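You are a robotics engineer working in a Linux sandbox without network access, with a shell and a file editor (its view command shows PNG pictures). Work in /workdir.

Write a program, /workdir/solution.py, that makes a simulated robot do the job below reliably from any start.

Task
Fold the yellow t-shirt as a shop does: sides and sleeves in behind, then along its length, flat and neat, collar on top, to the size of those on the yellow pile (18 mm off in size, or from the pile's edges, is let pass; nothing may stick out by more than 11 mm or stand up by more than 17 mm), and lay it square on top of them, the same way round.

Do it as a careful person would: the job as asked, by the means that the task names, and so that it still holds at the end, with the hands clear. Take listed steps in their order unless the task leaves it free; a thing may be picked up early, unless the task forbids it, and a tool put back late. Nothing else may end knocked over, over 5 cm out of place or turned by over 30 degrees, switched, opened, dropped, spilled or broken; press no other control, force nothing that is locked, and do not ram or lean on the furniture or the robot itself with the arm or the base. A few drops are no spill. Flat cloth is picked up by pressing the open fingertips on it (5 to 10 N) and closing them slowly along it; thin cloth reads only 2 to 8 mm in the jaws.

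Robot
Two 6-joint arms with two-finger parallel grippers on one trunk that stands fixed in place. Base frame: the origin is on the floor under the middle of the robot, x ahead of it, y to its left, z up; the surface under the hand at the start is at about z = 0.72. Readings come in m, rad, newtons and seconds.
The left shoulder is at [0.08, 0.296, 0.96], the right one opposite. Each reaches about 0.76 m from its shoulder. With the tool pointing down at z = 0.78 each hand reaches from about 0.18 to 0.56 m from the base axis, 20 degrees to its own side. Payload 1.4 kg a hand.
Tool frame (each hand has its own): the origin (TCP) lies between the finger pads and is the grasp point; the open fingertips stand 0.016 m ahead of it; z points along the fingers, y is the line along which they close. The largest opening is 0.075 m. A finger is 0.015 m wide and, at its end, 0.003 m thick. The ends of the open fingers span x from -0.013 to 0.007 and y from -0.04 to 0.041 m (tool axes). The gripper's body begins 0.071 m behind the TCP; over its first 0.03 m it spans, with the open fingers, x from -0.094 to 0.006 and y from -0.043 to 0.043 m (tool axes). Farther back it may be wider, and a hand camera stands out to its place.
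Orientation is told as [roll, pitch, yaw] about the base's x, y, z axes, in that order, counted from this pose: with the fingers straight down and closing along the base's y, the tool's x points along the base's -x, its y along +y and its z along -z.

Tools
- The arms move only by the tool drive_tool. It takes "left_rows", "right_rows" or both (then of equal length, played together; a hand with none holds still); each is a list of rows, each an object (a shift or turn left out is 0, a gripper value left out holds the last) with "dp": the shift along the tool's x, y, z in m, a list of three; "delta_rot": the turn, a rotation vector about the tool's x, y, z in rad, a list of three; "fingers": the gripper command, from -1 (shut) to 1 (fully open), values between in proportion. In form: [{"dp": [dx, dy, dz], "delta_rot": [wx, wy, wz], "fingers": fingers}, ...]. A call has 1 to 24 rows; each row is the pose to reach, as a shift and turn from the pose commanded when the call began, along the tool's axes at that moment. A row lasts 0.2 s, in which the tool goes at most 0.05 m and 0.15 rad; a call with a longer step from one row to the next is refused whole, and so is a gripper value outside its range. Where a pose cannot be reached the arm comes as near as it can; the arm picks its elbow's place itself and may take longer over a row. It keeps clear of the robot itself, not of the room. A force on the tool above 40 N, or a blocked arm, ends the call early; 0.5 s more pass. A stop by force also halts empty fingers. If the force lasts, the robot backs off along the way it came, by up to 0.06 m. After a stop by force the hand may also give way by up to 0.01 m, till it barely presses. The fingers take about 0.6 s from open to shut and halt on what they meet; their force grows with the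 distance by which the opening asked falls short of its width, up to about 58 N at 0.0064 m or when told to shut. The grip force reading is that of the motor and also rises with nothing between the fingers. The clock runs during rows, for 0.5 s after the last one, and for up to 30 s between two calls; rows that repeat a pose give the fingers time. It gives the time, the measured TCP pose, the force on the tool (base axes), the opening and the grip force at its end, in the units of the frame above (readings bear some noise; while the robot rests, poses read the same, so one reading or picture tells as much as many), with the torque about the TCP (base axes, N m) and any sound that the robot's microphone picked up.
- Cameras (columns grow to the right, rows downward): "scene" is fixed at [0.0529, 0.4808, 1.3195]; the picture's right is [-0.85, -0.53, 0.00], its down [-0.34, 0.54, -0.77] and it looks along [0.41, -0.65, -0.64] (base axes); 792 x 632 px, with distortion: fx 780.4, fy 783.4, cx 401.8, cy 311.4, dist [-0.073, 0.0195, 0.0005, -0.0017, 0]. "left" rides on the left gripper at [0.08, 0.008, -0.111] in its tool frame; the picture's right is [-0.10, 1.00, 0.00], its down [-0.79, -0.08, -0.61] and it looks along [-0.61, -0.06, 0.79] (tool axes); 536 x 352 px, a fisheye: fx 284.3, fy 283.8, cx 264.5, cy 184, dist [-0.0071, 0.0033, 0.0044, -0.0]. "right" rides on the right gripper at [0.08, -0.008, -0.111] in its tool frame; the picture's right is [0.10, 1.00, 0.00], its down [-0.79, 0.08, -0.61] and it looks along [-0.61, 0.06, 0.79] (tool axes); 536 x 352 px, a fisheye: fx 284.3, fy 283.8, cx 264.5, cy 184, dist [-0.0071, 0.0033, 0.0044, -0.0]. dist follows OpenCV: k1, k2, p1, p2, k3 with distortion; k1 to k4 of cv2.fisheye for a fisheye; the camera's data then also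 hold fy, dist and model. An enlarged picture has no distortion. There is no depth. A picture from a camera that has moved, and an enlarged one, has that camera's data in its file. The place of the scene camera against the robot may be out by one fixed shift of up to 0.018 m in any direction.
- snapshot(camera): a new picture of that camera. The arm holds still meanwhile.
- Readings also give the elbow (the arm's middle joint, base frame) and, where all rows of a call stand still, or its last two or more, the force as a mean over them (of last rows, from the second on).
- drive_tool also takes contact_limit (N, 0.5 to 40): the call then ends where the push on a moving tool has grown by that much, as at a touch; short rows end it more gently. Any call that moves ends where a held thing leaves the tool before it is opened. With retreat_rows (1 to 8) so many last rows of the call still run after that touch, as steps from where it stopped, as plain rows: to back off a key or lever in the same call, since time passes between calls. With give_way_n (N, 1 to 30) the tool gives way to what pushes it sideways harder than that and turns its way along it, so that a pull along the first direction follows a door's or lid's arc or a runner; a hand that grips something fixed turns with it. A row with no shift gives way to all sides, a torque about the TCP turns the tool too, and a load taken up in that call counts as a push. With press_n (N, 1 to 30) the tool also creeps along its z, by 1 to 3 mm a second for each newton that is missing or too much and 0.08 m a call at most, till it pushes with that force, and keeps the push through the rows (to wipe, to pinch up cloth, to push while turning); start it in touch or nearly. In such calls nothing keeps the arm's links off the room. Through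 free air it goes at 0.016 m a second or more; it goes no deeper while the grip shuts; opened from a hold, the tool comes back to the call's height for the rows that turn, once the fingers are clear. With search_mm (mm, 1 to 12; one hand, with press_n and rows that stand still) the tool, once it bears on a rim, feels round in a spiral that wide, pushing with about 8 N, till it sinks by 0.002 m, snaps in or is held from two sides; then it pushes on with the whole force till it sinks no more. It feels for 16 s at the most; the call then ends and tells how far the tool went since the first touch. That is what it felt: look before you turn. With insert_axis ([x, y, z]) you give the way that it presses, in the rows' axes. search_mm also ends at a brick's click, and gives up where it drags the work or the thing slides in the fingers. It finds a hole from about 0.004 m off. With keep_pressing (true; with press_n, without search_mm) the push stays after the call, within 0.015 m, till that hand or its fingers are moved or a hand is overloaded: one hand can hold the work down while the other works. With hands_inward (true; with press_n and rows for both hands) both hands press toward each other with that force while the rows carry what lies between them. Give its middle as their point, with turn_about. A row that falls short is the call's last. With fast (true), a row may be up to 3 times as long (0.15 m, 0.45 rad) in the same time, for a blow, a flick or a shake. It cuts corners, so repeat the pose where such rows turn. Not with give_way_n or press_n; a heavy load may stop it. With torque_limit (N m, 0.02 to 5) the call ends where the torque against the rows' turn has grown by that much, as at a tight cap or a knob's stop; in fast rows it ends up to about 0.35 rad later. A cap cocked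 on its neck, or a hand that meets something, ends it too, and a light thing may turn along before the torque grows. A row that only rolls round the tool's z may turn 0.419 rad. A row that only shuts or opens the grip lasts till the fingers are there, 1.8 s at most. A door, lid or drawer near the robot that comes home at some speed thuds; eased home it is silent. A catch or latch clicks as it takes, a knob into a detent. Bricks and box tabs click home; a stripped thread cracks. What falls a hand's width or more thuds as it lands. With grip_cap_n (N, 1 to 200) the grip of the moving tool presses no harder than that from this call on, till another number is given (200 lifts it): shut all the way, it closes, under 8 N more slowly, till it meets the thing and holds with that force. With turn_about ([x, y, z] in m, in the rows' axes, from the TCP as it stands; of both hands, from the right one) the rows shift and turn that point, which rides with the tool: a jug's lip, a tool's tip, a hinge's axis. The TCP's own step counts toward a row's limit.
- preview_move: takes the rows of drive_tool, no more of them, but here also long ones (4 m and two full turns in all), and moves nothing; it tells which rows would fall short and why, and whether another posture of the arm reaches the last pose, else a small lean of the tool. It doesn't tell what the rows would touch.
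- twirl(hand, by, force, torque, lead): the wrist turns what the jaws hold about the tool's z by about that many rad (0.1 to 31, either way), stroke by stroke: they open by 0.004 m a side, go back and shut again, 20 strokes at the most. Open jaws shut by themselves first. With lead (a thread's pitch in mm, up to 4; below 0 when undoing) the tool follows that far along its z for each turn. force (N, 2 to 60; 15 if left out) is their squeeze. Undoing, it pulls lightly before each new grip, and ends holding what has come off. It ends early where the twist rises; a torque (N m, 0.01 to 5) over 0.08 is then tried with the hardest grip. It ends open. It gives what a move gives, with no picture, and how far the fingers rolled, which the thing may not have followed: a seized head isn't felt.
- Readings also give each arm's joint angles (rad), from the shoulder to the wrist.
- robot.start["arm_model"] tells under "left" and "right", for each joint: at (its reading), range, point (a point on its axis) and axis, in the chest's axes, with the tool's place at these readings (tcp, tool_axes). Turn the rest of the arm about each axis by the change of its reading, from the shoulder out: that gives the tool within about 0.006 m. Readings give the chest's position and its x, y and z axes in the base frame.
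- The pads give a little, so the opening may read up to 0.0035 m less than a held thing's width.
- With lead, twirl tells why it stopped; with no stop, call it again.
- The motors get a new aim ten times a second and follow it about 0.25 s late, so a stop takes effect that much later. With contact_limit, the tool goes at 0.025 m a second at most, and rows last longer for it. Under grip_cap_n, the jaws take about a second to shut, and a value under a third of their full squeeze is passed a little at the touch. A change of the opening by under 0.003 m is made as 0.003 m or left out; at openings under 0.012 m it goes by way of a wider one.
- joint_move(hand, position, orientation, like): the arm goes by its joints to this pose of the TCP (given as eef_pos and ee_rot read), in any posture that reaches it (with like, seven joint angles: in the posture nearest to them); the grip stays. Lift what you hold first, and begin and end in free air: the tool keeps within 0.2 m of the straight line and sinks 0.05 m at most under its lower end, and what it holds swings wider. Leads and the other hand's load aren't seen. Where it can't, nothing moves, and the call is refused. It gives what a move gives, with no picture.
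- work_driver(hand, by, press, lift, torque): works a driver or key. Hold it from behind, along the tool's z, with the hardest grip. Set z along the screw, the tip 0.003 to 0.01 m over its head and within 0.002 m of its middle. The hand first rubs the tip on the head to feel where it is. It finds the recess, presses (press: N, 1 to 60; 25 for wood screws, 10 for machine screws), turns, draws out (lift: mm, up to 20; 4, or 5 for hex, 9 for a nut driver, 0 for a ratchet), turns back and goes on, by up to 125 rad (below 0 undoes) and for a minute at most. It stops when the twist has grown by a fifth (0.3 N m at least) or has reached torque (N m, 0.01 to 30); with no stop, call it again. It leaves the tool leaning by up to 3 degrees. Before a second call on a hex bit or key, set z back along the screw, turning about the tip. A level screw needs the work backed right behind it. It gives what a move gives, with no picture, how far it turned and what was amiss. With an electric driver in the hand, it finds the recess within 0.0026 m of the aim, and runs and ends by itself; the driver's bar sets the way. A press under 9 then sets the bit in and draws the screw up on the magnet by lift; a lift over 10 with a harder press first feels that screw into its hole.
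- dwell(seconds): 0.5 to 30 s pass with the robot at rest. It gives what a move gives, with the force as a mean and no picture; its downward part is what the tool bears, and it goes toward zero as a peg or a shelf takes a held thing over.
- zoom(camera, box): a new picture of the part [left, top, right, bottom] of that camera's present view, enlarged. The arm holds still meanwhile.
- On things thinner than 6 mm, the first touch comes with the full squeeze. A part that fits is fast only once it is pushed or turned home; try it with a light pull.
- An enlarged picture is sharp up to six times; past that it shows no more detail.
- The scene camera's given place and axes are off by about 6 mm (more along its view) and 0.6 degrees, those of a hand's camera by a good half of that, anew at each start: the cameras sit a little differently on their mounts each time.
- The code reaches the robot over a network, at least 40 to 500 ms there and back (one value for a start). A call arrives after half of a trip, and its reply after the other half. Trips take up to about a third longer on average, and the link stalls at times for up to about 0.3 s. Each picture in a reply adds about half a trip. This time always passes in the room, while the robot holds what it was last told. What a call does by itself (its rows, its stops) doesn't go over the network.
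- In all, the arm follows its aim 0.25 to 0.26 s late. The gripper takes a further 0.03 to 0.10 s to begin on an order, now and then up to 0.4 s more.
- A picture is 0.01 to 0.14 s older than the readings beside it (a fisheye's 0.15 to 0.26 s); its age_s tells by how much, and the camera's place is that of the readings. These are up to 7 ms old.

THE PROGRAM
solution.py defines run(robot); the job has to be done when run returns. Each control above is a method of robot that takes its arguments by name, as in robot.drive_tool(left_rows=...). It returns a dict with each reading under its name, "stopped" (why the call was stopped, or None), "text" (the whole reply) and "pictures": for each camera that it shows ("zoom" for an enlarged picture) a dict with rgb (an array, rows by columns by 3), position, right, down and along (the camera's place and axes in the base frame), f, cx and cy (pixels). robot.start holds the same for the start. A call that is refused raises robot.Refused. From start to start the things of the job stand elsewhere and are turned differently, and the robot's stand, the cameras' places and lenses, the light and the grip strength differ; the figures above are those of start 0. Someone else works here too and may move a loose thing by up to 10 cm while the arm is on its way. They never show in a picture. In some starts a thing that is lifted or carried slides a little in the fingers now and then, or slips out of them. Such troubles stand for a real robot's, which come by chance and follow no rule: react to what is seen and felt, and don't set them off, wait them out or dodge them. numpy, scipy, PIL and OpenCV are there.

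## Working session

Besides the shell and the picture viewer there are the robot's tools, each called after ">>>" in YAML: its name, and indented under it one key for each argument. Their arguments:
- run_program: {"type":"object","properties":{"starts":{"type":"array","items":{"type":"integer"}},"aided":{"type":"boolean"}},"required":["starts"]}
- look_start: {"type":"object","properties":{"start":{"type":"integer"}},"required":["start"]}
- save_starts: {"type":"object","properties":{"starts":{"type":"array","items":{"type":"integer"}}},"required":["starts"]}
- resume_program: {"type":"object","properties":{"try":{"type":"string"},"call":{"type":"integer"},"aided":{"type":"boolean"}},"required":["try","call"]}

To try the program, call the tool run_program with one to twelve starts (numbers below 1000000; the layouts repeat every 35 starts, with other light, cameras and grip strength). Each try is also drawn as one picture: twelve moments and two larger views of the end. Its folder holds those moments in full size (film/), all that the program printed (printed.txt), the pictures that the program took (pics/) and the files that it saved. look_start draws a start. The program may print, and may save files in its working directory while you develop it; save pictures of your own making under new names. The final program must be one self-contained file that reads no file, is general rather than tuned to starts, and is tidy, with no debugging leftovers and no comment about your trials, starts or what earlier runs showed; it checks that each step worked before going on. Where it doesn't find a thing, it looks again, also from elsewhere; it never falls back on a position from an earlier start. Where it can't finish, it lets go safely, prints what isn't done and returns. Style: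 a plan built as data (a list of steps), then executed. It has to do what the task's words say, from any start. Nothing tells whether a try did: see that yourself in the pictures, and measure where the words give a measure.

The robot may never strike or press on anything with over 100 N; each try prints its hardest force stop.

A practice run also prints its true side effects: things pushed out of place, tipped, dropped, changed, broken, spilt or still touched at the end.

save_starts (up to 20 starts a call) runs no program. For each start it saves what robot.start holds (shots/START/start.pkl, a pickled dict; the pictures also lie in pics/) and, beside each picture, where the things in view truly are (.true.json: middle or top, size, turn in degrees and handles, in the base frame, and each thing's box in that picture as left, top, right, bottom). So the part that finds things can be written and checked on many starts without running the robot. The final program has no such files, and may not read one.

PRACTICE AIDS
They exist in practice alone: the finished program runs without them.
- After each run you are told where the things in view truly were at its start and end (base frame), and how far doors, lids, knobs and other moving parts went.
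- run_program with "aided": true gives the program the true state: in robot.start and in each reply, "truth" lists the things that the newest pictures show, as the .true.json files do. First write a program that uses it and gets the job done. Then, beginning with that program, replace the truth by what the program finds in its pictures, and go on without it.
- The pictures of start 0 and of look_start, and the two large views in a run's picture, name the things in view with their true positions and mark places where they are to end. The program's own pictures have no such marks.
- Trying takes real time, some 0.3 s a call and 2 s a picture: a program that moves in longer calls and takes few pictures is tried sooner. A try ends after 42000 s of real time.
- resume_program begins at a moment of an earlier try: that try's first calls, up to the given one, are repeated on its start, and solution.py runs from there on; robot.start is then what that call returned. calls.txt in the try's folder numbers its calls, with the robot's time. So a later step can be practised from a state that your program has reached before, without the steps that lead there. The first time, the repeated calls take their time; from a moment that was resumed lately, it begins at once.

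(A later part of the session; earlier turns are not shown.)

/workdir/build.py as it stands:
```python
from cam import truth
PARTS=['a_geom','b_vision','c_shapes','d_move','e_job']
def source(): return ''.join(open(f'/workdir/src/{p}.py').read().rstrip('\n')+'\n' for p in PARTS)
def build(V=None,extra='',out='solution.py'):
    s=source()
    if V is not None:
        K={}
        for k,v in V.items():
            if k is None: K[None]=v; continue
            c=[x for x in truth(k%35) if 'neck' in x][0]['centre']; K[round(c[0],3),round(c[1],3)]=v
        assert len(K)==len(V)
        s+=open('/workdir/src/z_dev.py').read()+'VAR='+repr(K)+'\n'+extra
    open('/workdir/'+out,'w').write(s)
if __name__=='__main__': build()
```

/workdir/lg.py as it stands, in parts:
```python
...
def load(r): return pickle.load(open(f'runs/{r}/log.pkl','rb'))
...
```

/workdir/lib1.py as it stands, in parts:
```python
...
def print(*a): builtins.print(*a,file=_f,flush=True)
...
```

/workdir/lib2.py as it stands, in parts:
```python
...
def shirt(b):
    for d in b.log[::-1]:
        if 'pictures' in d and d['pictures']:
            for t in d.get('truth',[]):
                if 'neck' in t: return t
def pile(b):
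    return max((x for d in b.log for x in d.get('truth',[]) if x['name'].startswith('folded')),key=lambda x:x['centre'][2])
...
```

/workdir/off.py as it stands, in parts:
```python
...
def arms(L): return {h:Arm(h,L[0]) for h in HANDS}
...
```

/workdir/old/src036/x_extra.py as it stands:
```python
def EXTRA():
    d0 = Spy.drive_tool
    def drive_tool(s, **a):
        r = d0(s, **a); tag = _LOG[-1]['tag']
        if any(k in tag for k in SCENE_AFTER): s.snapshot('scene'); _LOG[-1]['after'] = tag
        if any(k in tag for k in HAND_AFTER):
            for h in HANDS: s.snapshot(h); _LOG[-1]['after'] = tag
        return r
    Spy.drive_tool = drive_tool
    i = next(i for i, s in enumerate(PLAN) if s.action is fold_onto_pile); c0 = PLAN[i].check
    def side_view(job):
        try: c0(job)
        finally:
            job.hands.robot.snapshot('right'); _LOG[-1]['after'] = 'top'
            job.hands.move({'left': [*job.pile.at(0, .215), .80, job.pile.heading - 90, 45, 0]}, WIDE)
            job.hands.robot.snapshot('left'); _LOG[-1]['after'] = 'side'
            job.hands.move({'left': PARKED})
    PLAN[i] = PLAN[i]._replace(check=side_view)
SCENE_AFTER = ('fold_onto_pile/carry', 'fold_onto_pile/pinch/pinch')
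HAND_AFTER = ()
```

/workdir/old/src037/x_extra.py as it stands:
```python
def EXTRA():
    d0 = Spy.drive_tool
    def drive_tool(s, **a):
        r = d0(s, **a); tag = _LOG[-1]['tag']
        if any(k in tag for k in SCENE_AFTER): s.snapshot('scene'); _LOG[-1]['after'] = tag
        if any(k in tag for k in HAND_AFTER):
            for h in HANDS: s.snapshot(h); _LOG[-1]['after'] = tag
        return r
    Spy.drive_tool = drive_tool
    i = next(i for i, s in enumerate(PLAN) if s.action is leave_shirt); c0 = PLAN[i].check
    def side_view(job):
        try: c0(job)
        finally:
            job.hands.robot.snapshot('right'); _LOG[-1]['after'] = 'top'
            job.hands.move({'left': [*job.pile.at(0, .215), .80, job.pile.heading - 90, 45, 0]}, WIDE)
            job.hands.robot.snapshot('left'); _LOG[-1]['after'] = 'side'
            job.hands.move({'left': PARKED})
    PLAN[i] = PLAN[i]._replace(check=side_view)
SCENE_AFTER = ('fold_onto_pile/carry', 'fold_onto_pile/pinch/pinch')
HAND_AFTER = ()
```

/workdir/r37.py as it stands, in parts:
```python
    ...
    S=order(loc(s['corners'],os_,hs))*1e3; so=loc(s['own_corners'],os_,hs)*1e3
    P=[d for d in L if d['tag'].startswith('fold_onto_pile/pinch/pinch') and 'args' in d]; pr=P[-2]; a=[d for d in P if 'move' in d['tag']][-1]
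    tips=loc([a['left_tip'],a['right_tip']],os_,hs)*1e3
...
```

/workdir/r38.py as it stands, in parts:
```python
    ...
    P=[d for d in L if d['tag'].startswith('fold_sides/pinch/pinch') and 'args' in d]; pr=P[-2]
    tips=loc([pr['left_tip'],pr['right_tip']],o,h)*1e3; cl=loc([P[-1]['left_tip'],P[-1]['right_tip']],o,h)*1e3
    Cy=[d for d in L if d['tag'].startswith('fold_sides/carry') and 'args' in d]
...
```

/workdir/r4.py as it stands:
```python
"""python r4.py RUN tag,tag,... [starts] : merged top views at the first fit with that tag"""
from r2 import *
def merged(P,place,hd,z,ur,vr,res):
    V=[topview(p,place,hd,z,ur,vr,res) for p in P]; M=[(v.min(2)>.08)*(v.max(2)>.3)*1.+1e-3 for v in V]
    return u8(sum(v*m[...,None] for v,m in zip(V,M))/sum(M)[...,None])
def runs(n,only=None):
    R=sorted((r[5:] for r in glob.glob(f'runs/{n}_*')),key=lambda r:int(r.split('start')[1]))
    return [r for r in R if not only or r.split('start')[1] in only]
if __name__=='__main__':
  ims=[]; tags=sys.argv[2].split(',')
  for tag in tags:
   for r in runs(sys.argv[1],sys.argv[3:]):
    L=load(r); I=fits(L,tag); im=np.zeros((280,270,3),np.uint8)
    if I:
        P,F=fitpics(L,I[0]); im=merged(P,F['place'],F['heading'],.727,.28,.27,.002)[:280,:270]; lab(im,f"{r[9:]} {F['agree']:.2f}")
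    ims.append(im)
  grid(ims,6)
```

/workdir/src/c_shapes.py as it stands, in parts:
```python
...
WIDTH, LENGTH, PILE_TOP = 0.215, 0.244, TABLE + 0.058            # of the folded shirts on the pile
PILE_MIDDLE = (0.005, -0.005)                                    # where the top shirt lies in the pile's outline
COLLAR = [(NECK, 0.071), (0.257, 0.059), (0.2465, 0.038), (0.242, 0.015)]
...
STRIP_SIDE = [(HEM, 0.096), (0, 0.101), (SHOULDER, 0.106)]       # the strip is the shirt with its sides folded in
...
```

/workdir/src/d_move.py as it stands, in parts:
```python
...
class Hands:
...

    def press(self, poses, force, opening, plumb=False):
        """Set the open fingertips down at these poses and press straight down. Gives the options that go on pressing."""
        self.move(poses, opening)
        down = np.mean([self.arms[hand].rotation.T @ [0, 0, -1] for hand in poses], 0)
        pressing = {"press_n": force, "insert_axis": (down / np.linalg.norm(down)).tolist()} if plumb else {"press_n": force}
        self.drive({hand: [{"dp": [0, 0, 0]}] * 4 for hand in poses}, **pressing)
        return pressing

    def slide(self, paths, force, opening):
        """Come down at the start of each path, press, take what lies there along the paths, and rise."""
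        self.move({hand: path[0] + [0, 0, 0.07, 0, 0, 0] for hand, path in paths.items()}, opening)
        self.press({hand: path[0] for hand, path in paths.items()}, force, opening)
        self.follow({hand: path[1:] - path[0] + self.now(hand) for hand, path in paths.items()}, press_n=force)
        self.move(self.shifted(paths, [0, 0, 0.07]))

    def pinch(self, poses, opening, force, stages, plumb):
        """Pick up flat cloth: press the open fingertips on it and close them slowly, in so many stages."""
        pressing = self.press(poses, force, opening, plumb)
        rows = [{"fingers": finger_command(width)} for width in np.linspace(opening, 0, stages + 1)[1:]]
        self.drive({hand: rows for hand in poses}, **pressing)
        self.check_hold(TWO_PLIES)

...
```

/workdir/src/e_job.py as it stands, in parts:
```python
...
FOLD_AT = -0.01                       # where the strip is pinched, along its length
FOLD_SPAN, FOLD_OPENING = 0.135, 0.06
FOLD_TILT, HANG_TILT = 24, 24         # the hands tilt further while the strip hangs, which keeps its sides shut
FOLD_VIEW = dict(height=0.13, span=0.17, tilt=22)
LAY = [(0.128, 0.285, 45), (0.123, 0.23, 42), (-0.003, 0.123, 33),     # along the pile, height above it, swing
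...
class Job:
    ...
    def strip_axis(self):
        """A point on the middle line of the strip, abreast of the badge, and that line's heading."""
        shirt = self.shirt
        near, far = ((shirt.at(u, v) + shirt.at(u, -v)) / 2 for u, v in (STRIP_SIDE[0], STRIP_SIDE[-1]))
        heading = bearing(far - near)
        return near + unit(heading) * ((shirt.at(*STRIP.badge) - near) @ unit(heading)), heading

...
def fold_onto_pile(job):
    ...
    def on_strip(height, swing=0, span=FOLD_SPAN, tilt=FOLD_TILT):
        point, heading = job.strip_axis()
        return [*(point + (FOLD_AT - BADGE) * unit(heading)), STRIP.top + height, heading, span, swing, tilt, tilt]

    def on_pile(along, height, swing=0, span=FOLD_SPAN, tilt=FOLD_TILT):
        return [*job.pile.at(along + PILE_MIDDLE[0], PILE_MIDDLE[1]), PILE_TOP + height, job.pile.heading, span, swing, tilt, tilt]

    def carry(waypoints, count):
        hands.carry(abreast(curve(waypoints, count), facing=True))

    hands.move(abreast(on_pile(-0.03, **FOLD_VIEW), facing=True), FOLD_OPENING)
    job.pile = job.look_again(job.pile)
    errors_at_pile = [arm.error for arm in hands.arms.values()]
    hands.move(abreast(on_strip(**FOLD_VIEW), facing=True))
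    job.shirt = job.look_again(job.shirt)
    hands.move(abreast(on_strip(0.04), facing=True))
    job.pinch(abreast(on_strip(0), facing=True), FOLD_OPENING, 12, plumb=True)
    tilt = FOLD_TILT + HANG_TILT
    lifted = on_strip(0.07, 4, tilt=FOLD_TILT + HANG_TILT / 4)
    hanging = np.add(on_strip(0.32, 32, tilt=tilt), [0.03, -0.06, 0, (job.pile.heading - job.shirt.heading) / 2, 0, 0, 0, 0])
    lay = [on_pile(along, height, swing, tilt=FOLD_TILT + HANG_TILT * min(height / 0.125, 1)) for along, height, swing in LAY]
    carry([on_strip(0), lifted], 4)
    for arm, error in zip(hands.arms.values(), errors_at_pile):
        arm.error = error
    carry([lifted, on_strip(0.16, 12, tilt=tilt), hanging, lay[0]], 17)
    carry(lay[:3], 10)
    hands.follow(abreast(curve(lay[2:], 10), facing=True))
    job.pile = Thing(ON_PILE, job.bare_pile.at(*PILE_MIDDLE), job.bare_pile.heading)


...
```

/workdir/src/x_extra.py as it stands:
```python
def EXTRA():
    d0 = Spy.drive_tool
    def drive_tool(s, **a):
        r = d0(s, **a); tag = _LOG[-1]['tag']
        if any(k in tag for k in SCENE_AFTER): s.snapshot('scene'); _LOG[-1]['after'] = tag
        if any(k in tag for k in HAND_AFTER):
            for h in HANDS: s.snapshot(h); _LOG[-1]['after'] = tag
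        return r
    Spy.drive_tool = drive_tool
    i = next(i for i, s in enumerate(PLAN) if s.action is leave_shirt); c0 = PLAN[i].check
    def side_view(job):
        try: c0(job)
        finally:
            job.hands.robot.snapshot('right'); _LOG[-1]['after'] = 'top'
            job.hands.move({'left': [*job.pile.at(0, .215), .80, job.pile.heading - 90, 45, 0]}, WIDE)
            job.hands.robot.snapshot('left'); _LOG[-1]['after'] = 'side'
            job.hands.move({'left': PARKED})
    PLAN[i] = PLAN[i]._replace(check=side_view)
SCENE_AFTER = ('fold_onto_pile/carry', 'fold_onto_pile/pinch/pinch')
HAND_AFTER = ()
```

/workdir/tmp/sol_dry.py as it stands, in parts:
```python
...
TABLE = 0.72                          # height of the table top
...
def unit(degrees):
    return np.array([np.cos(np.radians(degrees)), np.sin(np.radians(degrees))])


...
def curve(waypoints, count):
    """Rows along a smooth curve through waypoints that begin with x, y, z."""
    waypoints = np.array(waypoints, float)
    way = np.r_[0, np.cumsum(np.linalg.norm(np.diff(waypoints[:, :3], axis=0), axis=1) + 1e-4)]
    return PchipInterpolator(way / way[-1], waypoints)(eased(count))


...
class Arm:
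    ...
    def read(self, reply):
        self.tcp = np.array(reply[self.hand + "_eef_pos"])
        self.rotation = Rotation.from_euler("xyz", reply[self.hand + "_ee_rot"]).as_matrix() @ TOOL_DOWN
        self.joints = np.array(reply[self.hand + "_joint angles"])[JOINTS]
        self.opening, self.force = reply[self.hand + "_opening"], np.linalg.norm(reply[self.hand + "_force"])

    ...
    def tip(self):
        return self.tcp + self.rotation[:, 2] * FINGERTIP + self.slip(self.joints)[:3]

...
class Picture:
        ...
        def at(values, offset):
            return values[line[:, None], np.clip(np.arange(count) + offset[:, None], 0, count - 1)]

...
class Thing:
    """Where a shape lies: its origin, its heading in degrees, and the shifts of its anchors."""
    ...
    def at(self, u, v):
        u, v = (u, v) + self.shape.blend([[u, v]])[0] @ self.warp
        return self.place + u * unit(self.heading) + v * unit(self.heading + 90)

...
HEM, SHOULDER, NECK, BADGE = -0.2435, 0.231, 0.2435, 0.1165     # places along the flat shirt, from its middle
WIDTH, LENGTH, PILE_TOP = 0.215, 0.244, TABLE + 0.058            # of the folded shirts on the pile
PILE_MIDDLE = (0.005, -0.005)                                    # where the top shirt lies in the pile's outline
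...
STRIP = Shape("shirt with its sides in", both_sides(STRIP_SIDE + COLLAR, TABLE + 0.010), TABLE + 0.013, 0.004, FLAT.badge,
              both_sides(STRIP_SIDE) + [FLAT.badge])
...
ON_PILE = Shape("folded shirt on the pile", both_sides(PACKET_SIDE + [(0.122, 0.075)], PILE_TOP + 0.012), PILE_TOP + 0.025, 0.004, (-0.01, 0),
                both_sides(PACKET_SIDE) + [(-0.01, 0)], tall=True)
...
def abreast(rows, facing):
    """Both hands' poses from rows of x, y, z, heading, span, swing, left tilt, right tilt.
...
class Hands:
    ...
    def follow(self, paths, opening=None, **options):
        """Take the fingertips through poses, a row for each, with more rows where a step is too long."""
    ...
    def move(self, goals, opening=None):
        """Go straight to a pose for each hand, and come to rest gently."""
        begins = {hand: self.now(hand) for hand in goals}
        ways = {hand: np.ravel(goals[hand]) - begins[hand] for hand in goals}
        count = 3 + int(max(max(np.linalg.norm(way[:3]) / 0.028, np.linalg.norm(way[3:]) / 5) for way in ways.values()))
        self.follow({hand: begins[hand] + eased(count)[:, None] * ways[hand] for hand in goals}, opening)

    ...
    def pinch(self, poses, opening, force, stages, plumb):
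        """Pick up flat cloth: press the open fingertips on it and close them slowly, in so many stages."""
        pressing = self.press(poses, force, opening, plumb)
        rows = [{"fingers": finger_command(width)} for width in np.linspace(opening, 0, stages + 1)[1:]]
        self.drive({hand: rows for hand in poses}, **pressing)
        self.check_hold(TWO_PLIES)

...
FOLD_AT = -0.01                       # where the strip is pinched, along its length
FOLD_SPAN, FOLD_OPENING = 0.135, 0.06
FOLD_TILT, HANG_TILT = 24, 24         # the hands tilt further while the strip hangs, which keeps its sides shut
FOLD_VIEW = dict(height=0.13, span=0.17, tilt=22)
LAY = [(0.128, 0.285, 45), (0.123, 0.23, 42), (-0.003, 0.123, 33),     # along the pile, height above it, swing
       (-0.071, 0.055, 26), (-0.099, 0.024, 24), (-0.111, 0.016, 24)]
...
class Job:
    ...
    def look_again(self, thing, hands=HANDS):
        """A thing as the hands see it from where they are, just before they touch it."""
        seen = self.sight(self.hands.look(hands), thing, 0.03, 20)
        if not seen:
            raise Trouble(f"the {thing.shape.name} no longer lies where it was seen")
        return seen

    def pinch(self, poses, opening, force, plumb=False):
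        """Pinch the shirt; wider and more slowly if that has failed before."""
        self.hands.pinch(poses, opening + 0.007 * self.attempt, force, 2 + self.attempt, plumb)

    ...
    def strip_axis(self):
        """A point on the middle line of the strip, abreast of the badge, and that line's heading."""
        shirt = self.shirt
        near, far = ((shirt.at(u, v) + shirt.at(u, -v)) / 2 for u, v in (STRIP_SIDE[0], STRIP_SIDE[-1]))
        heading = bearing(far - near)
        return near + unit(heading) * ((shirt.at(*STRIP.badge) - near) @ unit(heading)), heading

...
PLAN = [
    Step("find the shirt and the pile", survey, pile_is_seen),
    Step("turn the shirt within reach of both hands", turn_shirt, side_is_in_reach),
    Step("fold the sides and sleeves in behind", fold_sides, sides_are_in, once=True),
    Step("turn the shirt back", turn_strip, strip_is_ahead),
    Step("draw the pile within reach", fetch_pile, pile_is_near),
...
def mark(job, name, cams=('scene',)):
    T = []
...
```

```bash
cd /workdir; cp -r src old/src038; python - <<'E'
from r4 import *
Z=[]
for n in('034','036','038'):
  for r in runs(n):
    L=load(r); P=[d for d in L if d['tag'].startswith('fold_onto_pile/pinch/pinch') and 'args' in d]
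    Z.append([P[-2]['left_tip'][2],P[-2]['right_tip'][2],P[-1]['left_tip'][2],P[-1]['right_tip'][2]])
Z=np.array(Z); print(Z.mean(0),Z.std(0),np.std(Z[:,0]-Z[:,1]-Z[:,2]+Z[:,3]))
s=open('src/d_move.py').read()
s=s.replace('''[{"dp": [0, 0, 0]}] * 4 for hand in poses}, **pressing)''','''[{"dp": [0, 0, 0]}] * rows for hand in poses}, **pressing)''')
s=s.replace("def press(self, poses, force, opening, plumb=False):","def press(self, poses, force, opening, rows, plumb=False):")
s=s.replace("for hand, path in paths.items()}, force, opening)","for hand, path in paths.items()}, force, opening, 7)")
s=s.replace("self.press(poses, force, opening, plumb)","self.press(poses, force, opening, 4, plumb)")
open('src/d_move.py','w').write(s)
s=open('src/e_job.py').read()
s=s.replace('''        """A point on the middle line of the strip, abreast of the badge, and that line's heading."""''','''        """A point on the middle line of the strip's collar half, abreast of the badge, and that line's heading."""''')
s=s.replace("for u, v in (STRIP_SIDE[0], STRIP_SIDE[-1]))","for u, v in STRIP_SIDE[1:])")
s=s.replace('''FOLD_SPAN, FOLD_OPENING = 0.135, 0.06
''','''FOLD_SPAN, FOLD_OPENING = 0.135, 0.06
PRESSED = TABLE + 0.0045              # where fingertips truly are that press on the strip
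''')
s=s.replace('''    carry([on_strip(0), lifted], 4)
    for arm, error in zip(hands.arms.values(), errors_at_pile):
        arm.error = error
''','''    for arm, error in zip(hands.arms.values(), errors_at_pile):
        error[-1] += PRESSED - arm.tip()[2]
    carry([on_strip(0), lifted], 4)
    for arm, error in zip(hands.arms.values(), errors_at_pile):
        arm.error = error
''')
s=s.replace("errors_at_pile = [arm.error for arm","errors_at_pile = [arm.error.copy() for arm")
open('src/e_job.py','w').write(s)
s=open('src/c_shapes.py').read()
s=s.replace("PILE_MIDDLE = (0.005, -0.005)","PILE_MIDDLE = (0.005, -0.004)")
open('src/c_shapes.py','w').write(s)
E
cat d3.py; cat dry.py | head -40
```

```text
[0.7 0.7 0.7 0.7] [0. 0. 0. 0.] 0.0004673594519153655
"""dry runs of given variants over layouts: shortfalls of place and orientation"""
from build import *
import sys,dry,io,contextlib
def check(V,starts=None):
    for s,v in V.items():
        build({None:v},'','tmp/sol_dry.py'); f=io.StringIO()
        with contextlib.redirect_stdout(f): dry.dry(s,'/workdir/tmp/sol_dry.py')
        t=f.getvalue().strip().split('\n'); print(s,t[-1],t[:-1][:4])
        for l in open('tmp/log.txt'):
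            if 'ORI' in l or 'TROUBLE' in l or 'Error' in l: print('    ',l.strip()[:150])
"""kinematic dry run of solution.py, with rendered stand-in pictures taken from the job's own belief"""
import pickle,numpy as np,sys,os,time
from scipy.spatial.transform import Rotation as Rot
from cam import truth
def dry(start,path='/workdir/solution.py',verbose=False):
    T=truth(start); os.chdir('/workdir/tmp'); G={}; exec(open(path).read(),G); R0=G['TOOL_DOWN']
    class Fake:
        class Refused(Exception): pass
        def __init__(s):
            s.start=pickle.load(open(f'/workdir/shots/{start}/start.pkl','rb')); s.start['truth']=T; s.st={k:v for k,v in s.start.items() if k not in('pictures','arm_model')}
            s.A={h:G['Arm'](h,s.start) for h in('left','right')}; s.worst=[]
        def drive_tool(s,**a):
            n=None
            for h in('left','right'):
                rows=a.get(h+'_rows')
                if not rows: continue
                assert 1<=len(rows)<=24 and n in(None,len(rows)); n=len(rows); A=s.A[h]; q=A.joints
                p=np.array(s.st[h+'_eef_pos']);R=Rot.from_euler('xyz',s.st[h+'_ee_rot']).as_matrix()@R0; lp=np.zeros(3);lw=np.zeros(3)
                for r in rows:
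                    dp=np.array(r.get('dp',[0,0,0.]));w=np.array(r.get('delta_rot',[0,0,0.]))
                    if np.linalg.norm(dp-lp)>.05 or max(np.linalg.norm(w-lw),(Rot.from_rotvec(lw).inv()*Rot.from_rotvec(w)).magnitude())>.15: print('!!! step too long',h,np.linalg.norm(dp-lp),np.linalg.norm(w-lw))
                    lp,lw=dp,w
                    if 'fingers' in r: assert -1<=r['fingers']<=1; s.st[h+'_opening']=max((r['fingers']+1)/2*.075,.003)
                    R1=R@Rot.from_rotvec(w).as_matrix(); tip=p+R@dp+R1[:,2]*.016; q=A.inverse(tip,R1,q); t1,R2,_=A.forward(q)
                    if np.linalg.norm(t1-tip)>.002: print('  short',h,np.round(tip,3),round(np.linalg.norm(t1-tip)*1e3))
                s.st[h+'_eef_pos']=list(p+R@dp); s.st[h+'_ee_rot']=list(Rot.from_matrix(R1@R0).as_euler('xyz')); j=np.zeros(7); j[G['JOINTS']]=q; s.st[h+'_joint angles']=list(j); A.read(s.st)
            s.st['clock']+=.2*n+.5
            return {**s.st,'stopped':None,'text':''}
        def dwell(s,seconds): s.st['clock']+=seconds; return {**s.st,'stopped':None,'text':''}
        def snapshot(s,camera): s.st['clock']+=.17; return {**s.st,'pictures':{camera:s.start['pictures'][camera]},'truth':None}
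    sh=next(t for t in T if 'neck' in t); c=np.array(sh['own_corners'])[:,:2]; o=(c[0]+c[1])/2; hd=G['bearing'](np.array(sh['neck'][:2])-o)
    pl=max((t for t in T if t['name'].startswith('folded')),key=lambda t:t['centre'][2],default={'centre':[.45,-.54,.77],'yaw':-80}); Thing=G['Thing']; seen=set()
    def search(pictures,shape,area,headings):
        if shape not in seen and shape is G['FLAT']: seen.add(shape); return Thing(shape,o-G['unit'](hd)*G['HEM'],hd)
        if shape not in seen and shape is G['PILE']: seen.add(shape); return Thing(shape,pl['centre'][:2],pl['yaw']+90)
        return Thing(shape,[(area[0]+area[1])/2,(area[2]+area[3])/2],np.mean(headings))
    def fit(pictures,guess,*a,**k): guess.edge_count,guess.agreement=300,1.; return guess
    G['search']=search; G['_fit0' if '_fit0' in G else 'fit']=fit
    F=Fake(); t0=time.process_time(); G['run'](F); print(start,'clock',round(F.st['clock']),'cpu',round(time.process_time()-t0,1)); os.chdir('/workdir')
if __name__=='__main__':
```

```bash
cd /workdir; python - <<'E'
from r4 import *
Z=[]
for n in('034','036','038'):
  for r in runs(n):
    L=load(r); P=[d for d in L if d['tag'].startswith('fold_onto_pile/pinch/pinch') and 'args' in d]
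    Z.append([P[-2]['left_tip'][2],P[-2]['right_tip'][2],P[-1]['left_tip'][2],P[-1]['right_tip'][2]])
Z=(np.array(Z)-.72)*1e3; print(Z.mean(0),Z.std(0))
E
cat > src/x_lays.py <<'E'
PATHS = [LAY, [(0.165, 0.285, 45), (0.16, 0.195, 42), (0.07, 0.16, 36), (-0.02, 0.095, 30), (-0.071, 0.05, 26), (-0.099, 0.024, 24), (-0.111, 0.016, 24)]]
def fold_onto_pile2(job):
    hands = job.hands
    def on_strip(height, swing=0, span=FOLD_SPAN, tilt=FOLD_TILT):
        point, heading = job.strip_axis()
        return [*(point + (FOLD_AT - BADGE) * unit(heading)), STRIP.top + height, heading, span, swing, tilt, tilt]
    def on_pile(along, height, swing=0, span=FOLD_SPAN, tilt=FOLD_TILT):
        return [*job.pile.at(along + PILE_MIDDLE[0], PILE_MIDDLE[1]), PILE_TOP + height, job.pile.heading, span, swing, tilt, tilt]
    def carry(waypoints, count):
        hands.carry(abreast(curve(waypoints, count), facing=True))
    def way(drag, early, taut):
        path = PATHS[drag]
        share = (lambda h: np.interp(h, [0.1, 0.19 if drag else 0.23], [0, 1])) if early else (lambda h: min(h / 0.125, 1))
        return [on_pile(a, h, s, FOLD_SPAN + 0.008 * taut, FOLD_TILT + HANG_TILT * share(h)) for a, h, s in path]
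    hands.move(abreast(on_pile(-0.03, **FOLD_VIEW), facing=True), FOLD_OPENING)
    job.pile = job.look_again(job.pile)
    errors_at_pile = [arm.error.copy() for arm in hands.arms.values()]
    hands.move(abreast(on_strip(**FOLD_VIEW), facing=True))
    job.shirt = job.look_again(job.shirt)
    hands.move(abreast(on_strip(0.04), facing=True))
    job.pinch(abreast(on_strip(0), facing=True), FOLD_OPENING, 12, plumb=True)
    tilt = FOLD_TILT + HANG_TILT
    lifted = on_strip(0.07, 4, tilt=FOLD_TILT + HANG_TILT / 4)
    hanging = np.add(on_strip(0.32, 32, tilt=tilt), [0.03, -0.06, 0, (job.pile.heading - job.shirt.heading) / 2, 0, 0, 0, 0])
    for arm, error in zip(hands.arms.values(), errors_at_pile):
        error[-1] += PRESSED - arm.tip()[2]
    carry([on_strip(0), lifted], 4)
    for arm, error in zip(hands.arms.values(), errors_at_pile):
        arm.error = error
    for i, variant in enumerate(LAYS):
        lay = way(*variant)
        if i: carry([way(*LAYS[i - 1])[-1], *way(0, 0, variant[2])[-3:1:-1], lay[0]], 15)
        else: carry([lifted, on_strip(0.16, 12, tilt=tilt), hanging, lay[0]], 17)
        carry(lay[:3], 10)
        hands.follow(abreast(curve(lay[2:], 10 + 2 * variant[0]), facing=True))
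        mark(job, 'lay%d%d%d' % variant, ('scene',))
    job.pile = Thing(ON_PILE, job.bare_pile.at(*PILE_MIDDLE), job.bare_pile.heading)
fold_onto_pile2.__name__ = 'fold_onto_pile'
_E0 = EXTRA
SCENE_AFTER = ()
def EXTRA():
    _E0()
    i = next(i for i, s in enumerate(PLAN) if s.action is fold_onto_pile)
    PLAN[i] = PLAN[i]._replace(action=fold_onto_pile2); del PLAN[-1]
E
cat > mk21.py <<'E'
from build import *
import sys
A=[(0,0,0),(1,1,0),(0,1,1),(1,0,1)]; B=[(1,0,0),(0,1,0),(0,0,1),(1,1,1)]
rot=lambda L,k:L[k:]+L[:k]
V={1543:rot(A,0),1440:rot(A,1),1519:rot(A,3),1066:rot(A,2),1474:rot(B,0),1523:rot(B,1),1502:rot(B,3),1463:rot(B,2),1290:rot(A,1),1107:rot(B,0),1566:rot(A,3),1049:rot(B,3)}
V={s:dict(LAYS=v) for s,v in V.items()}
X=open('src/x_extra.py').read()+open('src/x_lays.py').read()
if sys.argv[1:]==['dry']:
    import dry
    for s in (26,34):
        build({None:V[1543]},X,'tmp/sol_dry.py'); dry.dry(s,'/workdir/tmp/sol_dry.py'); print(''.join(l[:150]+'\n' for l in open('tmp/log.txt') if 'ORI' in l or 'TROUBLE' in l or 'Error' in l))
else: build(V,X); print(sorted(V))
E
python mk21.py dry
```

```text
[5.4 5.2 5.5 5.1] [2.7 2.7 2.6 2.9]
26 clock 157 cpu 3.4
  ORI right turn_shirt/turn/slide/move/follow/<genexpr>/_aims 10 [ 0.5  -0.03  0.8  13.    0.    0.  ]

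  ORI right side_is_in_reach/find_shirt/find/move/follow/<genexpr>/_aims 10 [ 0.5  -0.03  0.8  13.16  0.    0.  ]


34 clock 156 cpu 3.3
```

```bash
cd /workdir; ls; wc -l src/*.py; cat mk21.py; cat src/x_lays.py
```

```text
build.py
cal1.py
cal2.py
cal3.py
cal4.py
cal5.py
cam.py
d2.py
d3.py
dry.py
e1.py
e2.py
e3.py
e4.py
e5.py
e6.py
e7.py
fake.py
kin.py
lg.py
lib0.py
lib1.py
lib2.py
mk10.py
mk11.py
mk12.py
mk13.py
mk14.py
mk15.py
mk16.py
mk17.py
mk18.py
mk19.py
mk20.py
mk21.py
mk5.py
mk6.py
mk7.py
mk8.py
mk9.py
mkvar.py
mont.py
off.py
old
p1.py
p2.py
p3.py
pics
pl1.py
pl2.py
r1.py
r10.py
r11.py
r12.py
r13.py
r14.py
r15.py
r16.py
r17.py
r17b.py
r18.py
r19.py
r2.py
r20.py
r20b.py
r21.py
r22.py
r23.py
r24.py
r25.py
r26.py
r27.py
r28.py
r29.py
r3.py
r30.py
r31.py
r32.py
r33.py
r34.py
r35.py
r36.py
r37.py
r38.py
r4.py
r5.py
r6.py
r7.py
r7old.py
r8.py
r9.py
rep.py
runs
seg.py
shots
solution.py
src
start0
t1.py
t10.py
t11.py
t12.py
t13.py
t14.py
t2.py
t3.py
t4.py
t5.py
t6.py
t7.py
t8.py
t9.py
tfake.py
tmp
truths.py
v
vis0.py
w1.py
  171 src/a_geom.py
  202 src/b_vision.py
   27 src/c_shapes.py
  124 src/d_move.py
  408 src/e_job.py
   20 src/x_extra.py
   27 src/x_ghost.py
   44 src/x_lays.py
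   66 src/z_dev.py
 1089 total
from build import *
import sys
A=[(0,0,0),(1,1,0),(0,1,1),(1,0,1)]; B=[(1,0,0),(0,1,0),(0,0,1),(1,1,1)]
rot=lambda L,k:L[k:]+L[:k]
V={1543:rot(A,0),1440:rot(A,1),1519:rot(A,3),1066:rot(A,2),1474:rot(B,0),1523:rot(B,1),1502:rot(B,3),1463:rot(B,2),1290:rot(A,1),1107:rot(B,0),1566:rot(A,3),1049:rot(B,3)}
V={s:dict(LAYS=v) for s,v in V.items()}
X=open('src/x_extra.py').read()+open('src/x_lays.py').read()
if sys.argv[1:]==['dry']:
    import dry
    for s in (26,34):
        build({None:V[1543]},X,'tmp/sol_dry.py'); dry.dry(s,'/workdir/tmp/sol_dry.py'); print(''.join(l[:150]+'\n' for l in open('tmp/log.txt') if 'ORI' in l or 'TROUBLE' in l or 'Error' in l))
else: build(V,X); print(sorted(V))
PATHS = [LAY, [(0.165, 0.285, 45), (0.16, 0.195, 42), (0.07, 0.16, 36), (-0.02, 0.095, 30), (-0.071, 0.05, 26), (-0.099, 0.024, 24), (-0.111, 0.016, 24)]]
def fold_onto_pile2(job):
    hands = job.hands
    def on_strip(height, swing=0, span=FOLD_SPAN, tilt=FOLD_TILT):
        point, heading = job.strip_axis()
        return [*(point + (FOLD_AT - BADGE) * unit(heading)), STRIP.top + height, heading, span, swing, tilt, tilt]
    def on_pile(along, height, swing=0, span=FOLD_SPAN, tilt=FOLD_TILT):
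        return [*job.pile.at(along + PILE_MIDDLE[0], PILE_MIDDLE[1]), PILE_TOP + height, job.pile.heading, span, swing, tilt, tilt]
    def carry(waypoints, count):
        hands.carry(abreast(curve(waypoints, count), facing=True))
    def way(drag, early, taut):
        path = PATHS[drag]
        share = (lambda h: np.interp(h, [0.1, 0.19 if drag else 0.23], [0, 1])) if early else (lambda h: min(h / 0.125, 1))
        return [on_pile(a, h, s, FOLD_SPAN + 0.008 * taut, FOLD_TILT + HANG_TILT * share(h)) for a, h, s in path]
    hands.move(abreast(on_pile(-0.03, **FOLD_VIEW), facing=True), FOLD_OPENING)
    job.pile = job.look_again(job.pile)
    errors_at_pile = [arm.error.copy() for arm in hands.arms.values()]
    hands.move(abreast(on_strip(**FOLD_VIEW), facing=True))
    job.shirt = job.look_again(job.shirt)
    hands.move(abreast(on_strip(0.04), facing=True))
    job.pinch(abreast(on_strip(0), facing=True), FOLD_OPENING, 12, plumb=True)
    tilt = FOLD_TILT + HANG_TILT
    lifted = on_strip(0.07, 4, tilt=FOLD_TILT + HANG_TILT / 4)
    hanging = np.add(on_strip(0.32, 32, tilt=tilt), [0.03, -0.06, 0, (job.pile.heading - job.shirt.heading) / 2, 0, 0, 0, 0])
    for arm, error in zip(hands.arms.values(), errors_at_pile):
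        error[-1] += PRESSED - arm.tip()[2]
    carry([on_strip(0), lifted], 4)
    for arm, error in zip(hands.arms.values(), errors_at_pile):
        arm.error = error
    for i, variant in enumerate(LAYS):
        lay = way(*variant)
        if i: carry([way(*LAYS[i - 1])[-1], *way(0, 0, variant[2])[-3:1:-1], lay[0]], 15)
        else: carry([lifted, on_strip(0.16, 12, tilt=tilt), hanging, lay[0]], 17)
        carry(lay[:3], 10)
        hands.follow(abreast(curve(lay[2:], 10 + 2 * variant[0]), facing=True))
        mark(job, 'lay%d%d%d' % variant, ('scene',))
    job.pile = Thing(ON_PILE, job.bare_pile.at(*PILE_MIDDLE), job.bare_pile.heading)
fold_onto_pile2.__name__ = 'fold_onto_pile'
_E0 = EXTRA
SCENE_AFTER = ()
def EXTRA():
    _E0()
    i = next(i for i, s in enumerate(PLAN) if s.action is fold_onto_pile)
    PLAN[i] = PLAN[i]._replace(action=fold_onto_pile2); del PLAN[-1]
```

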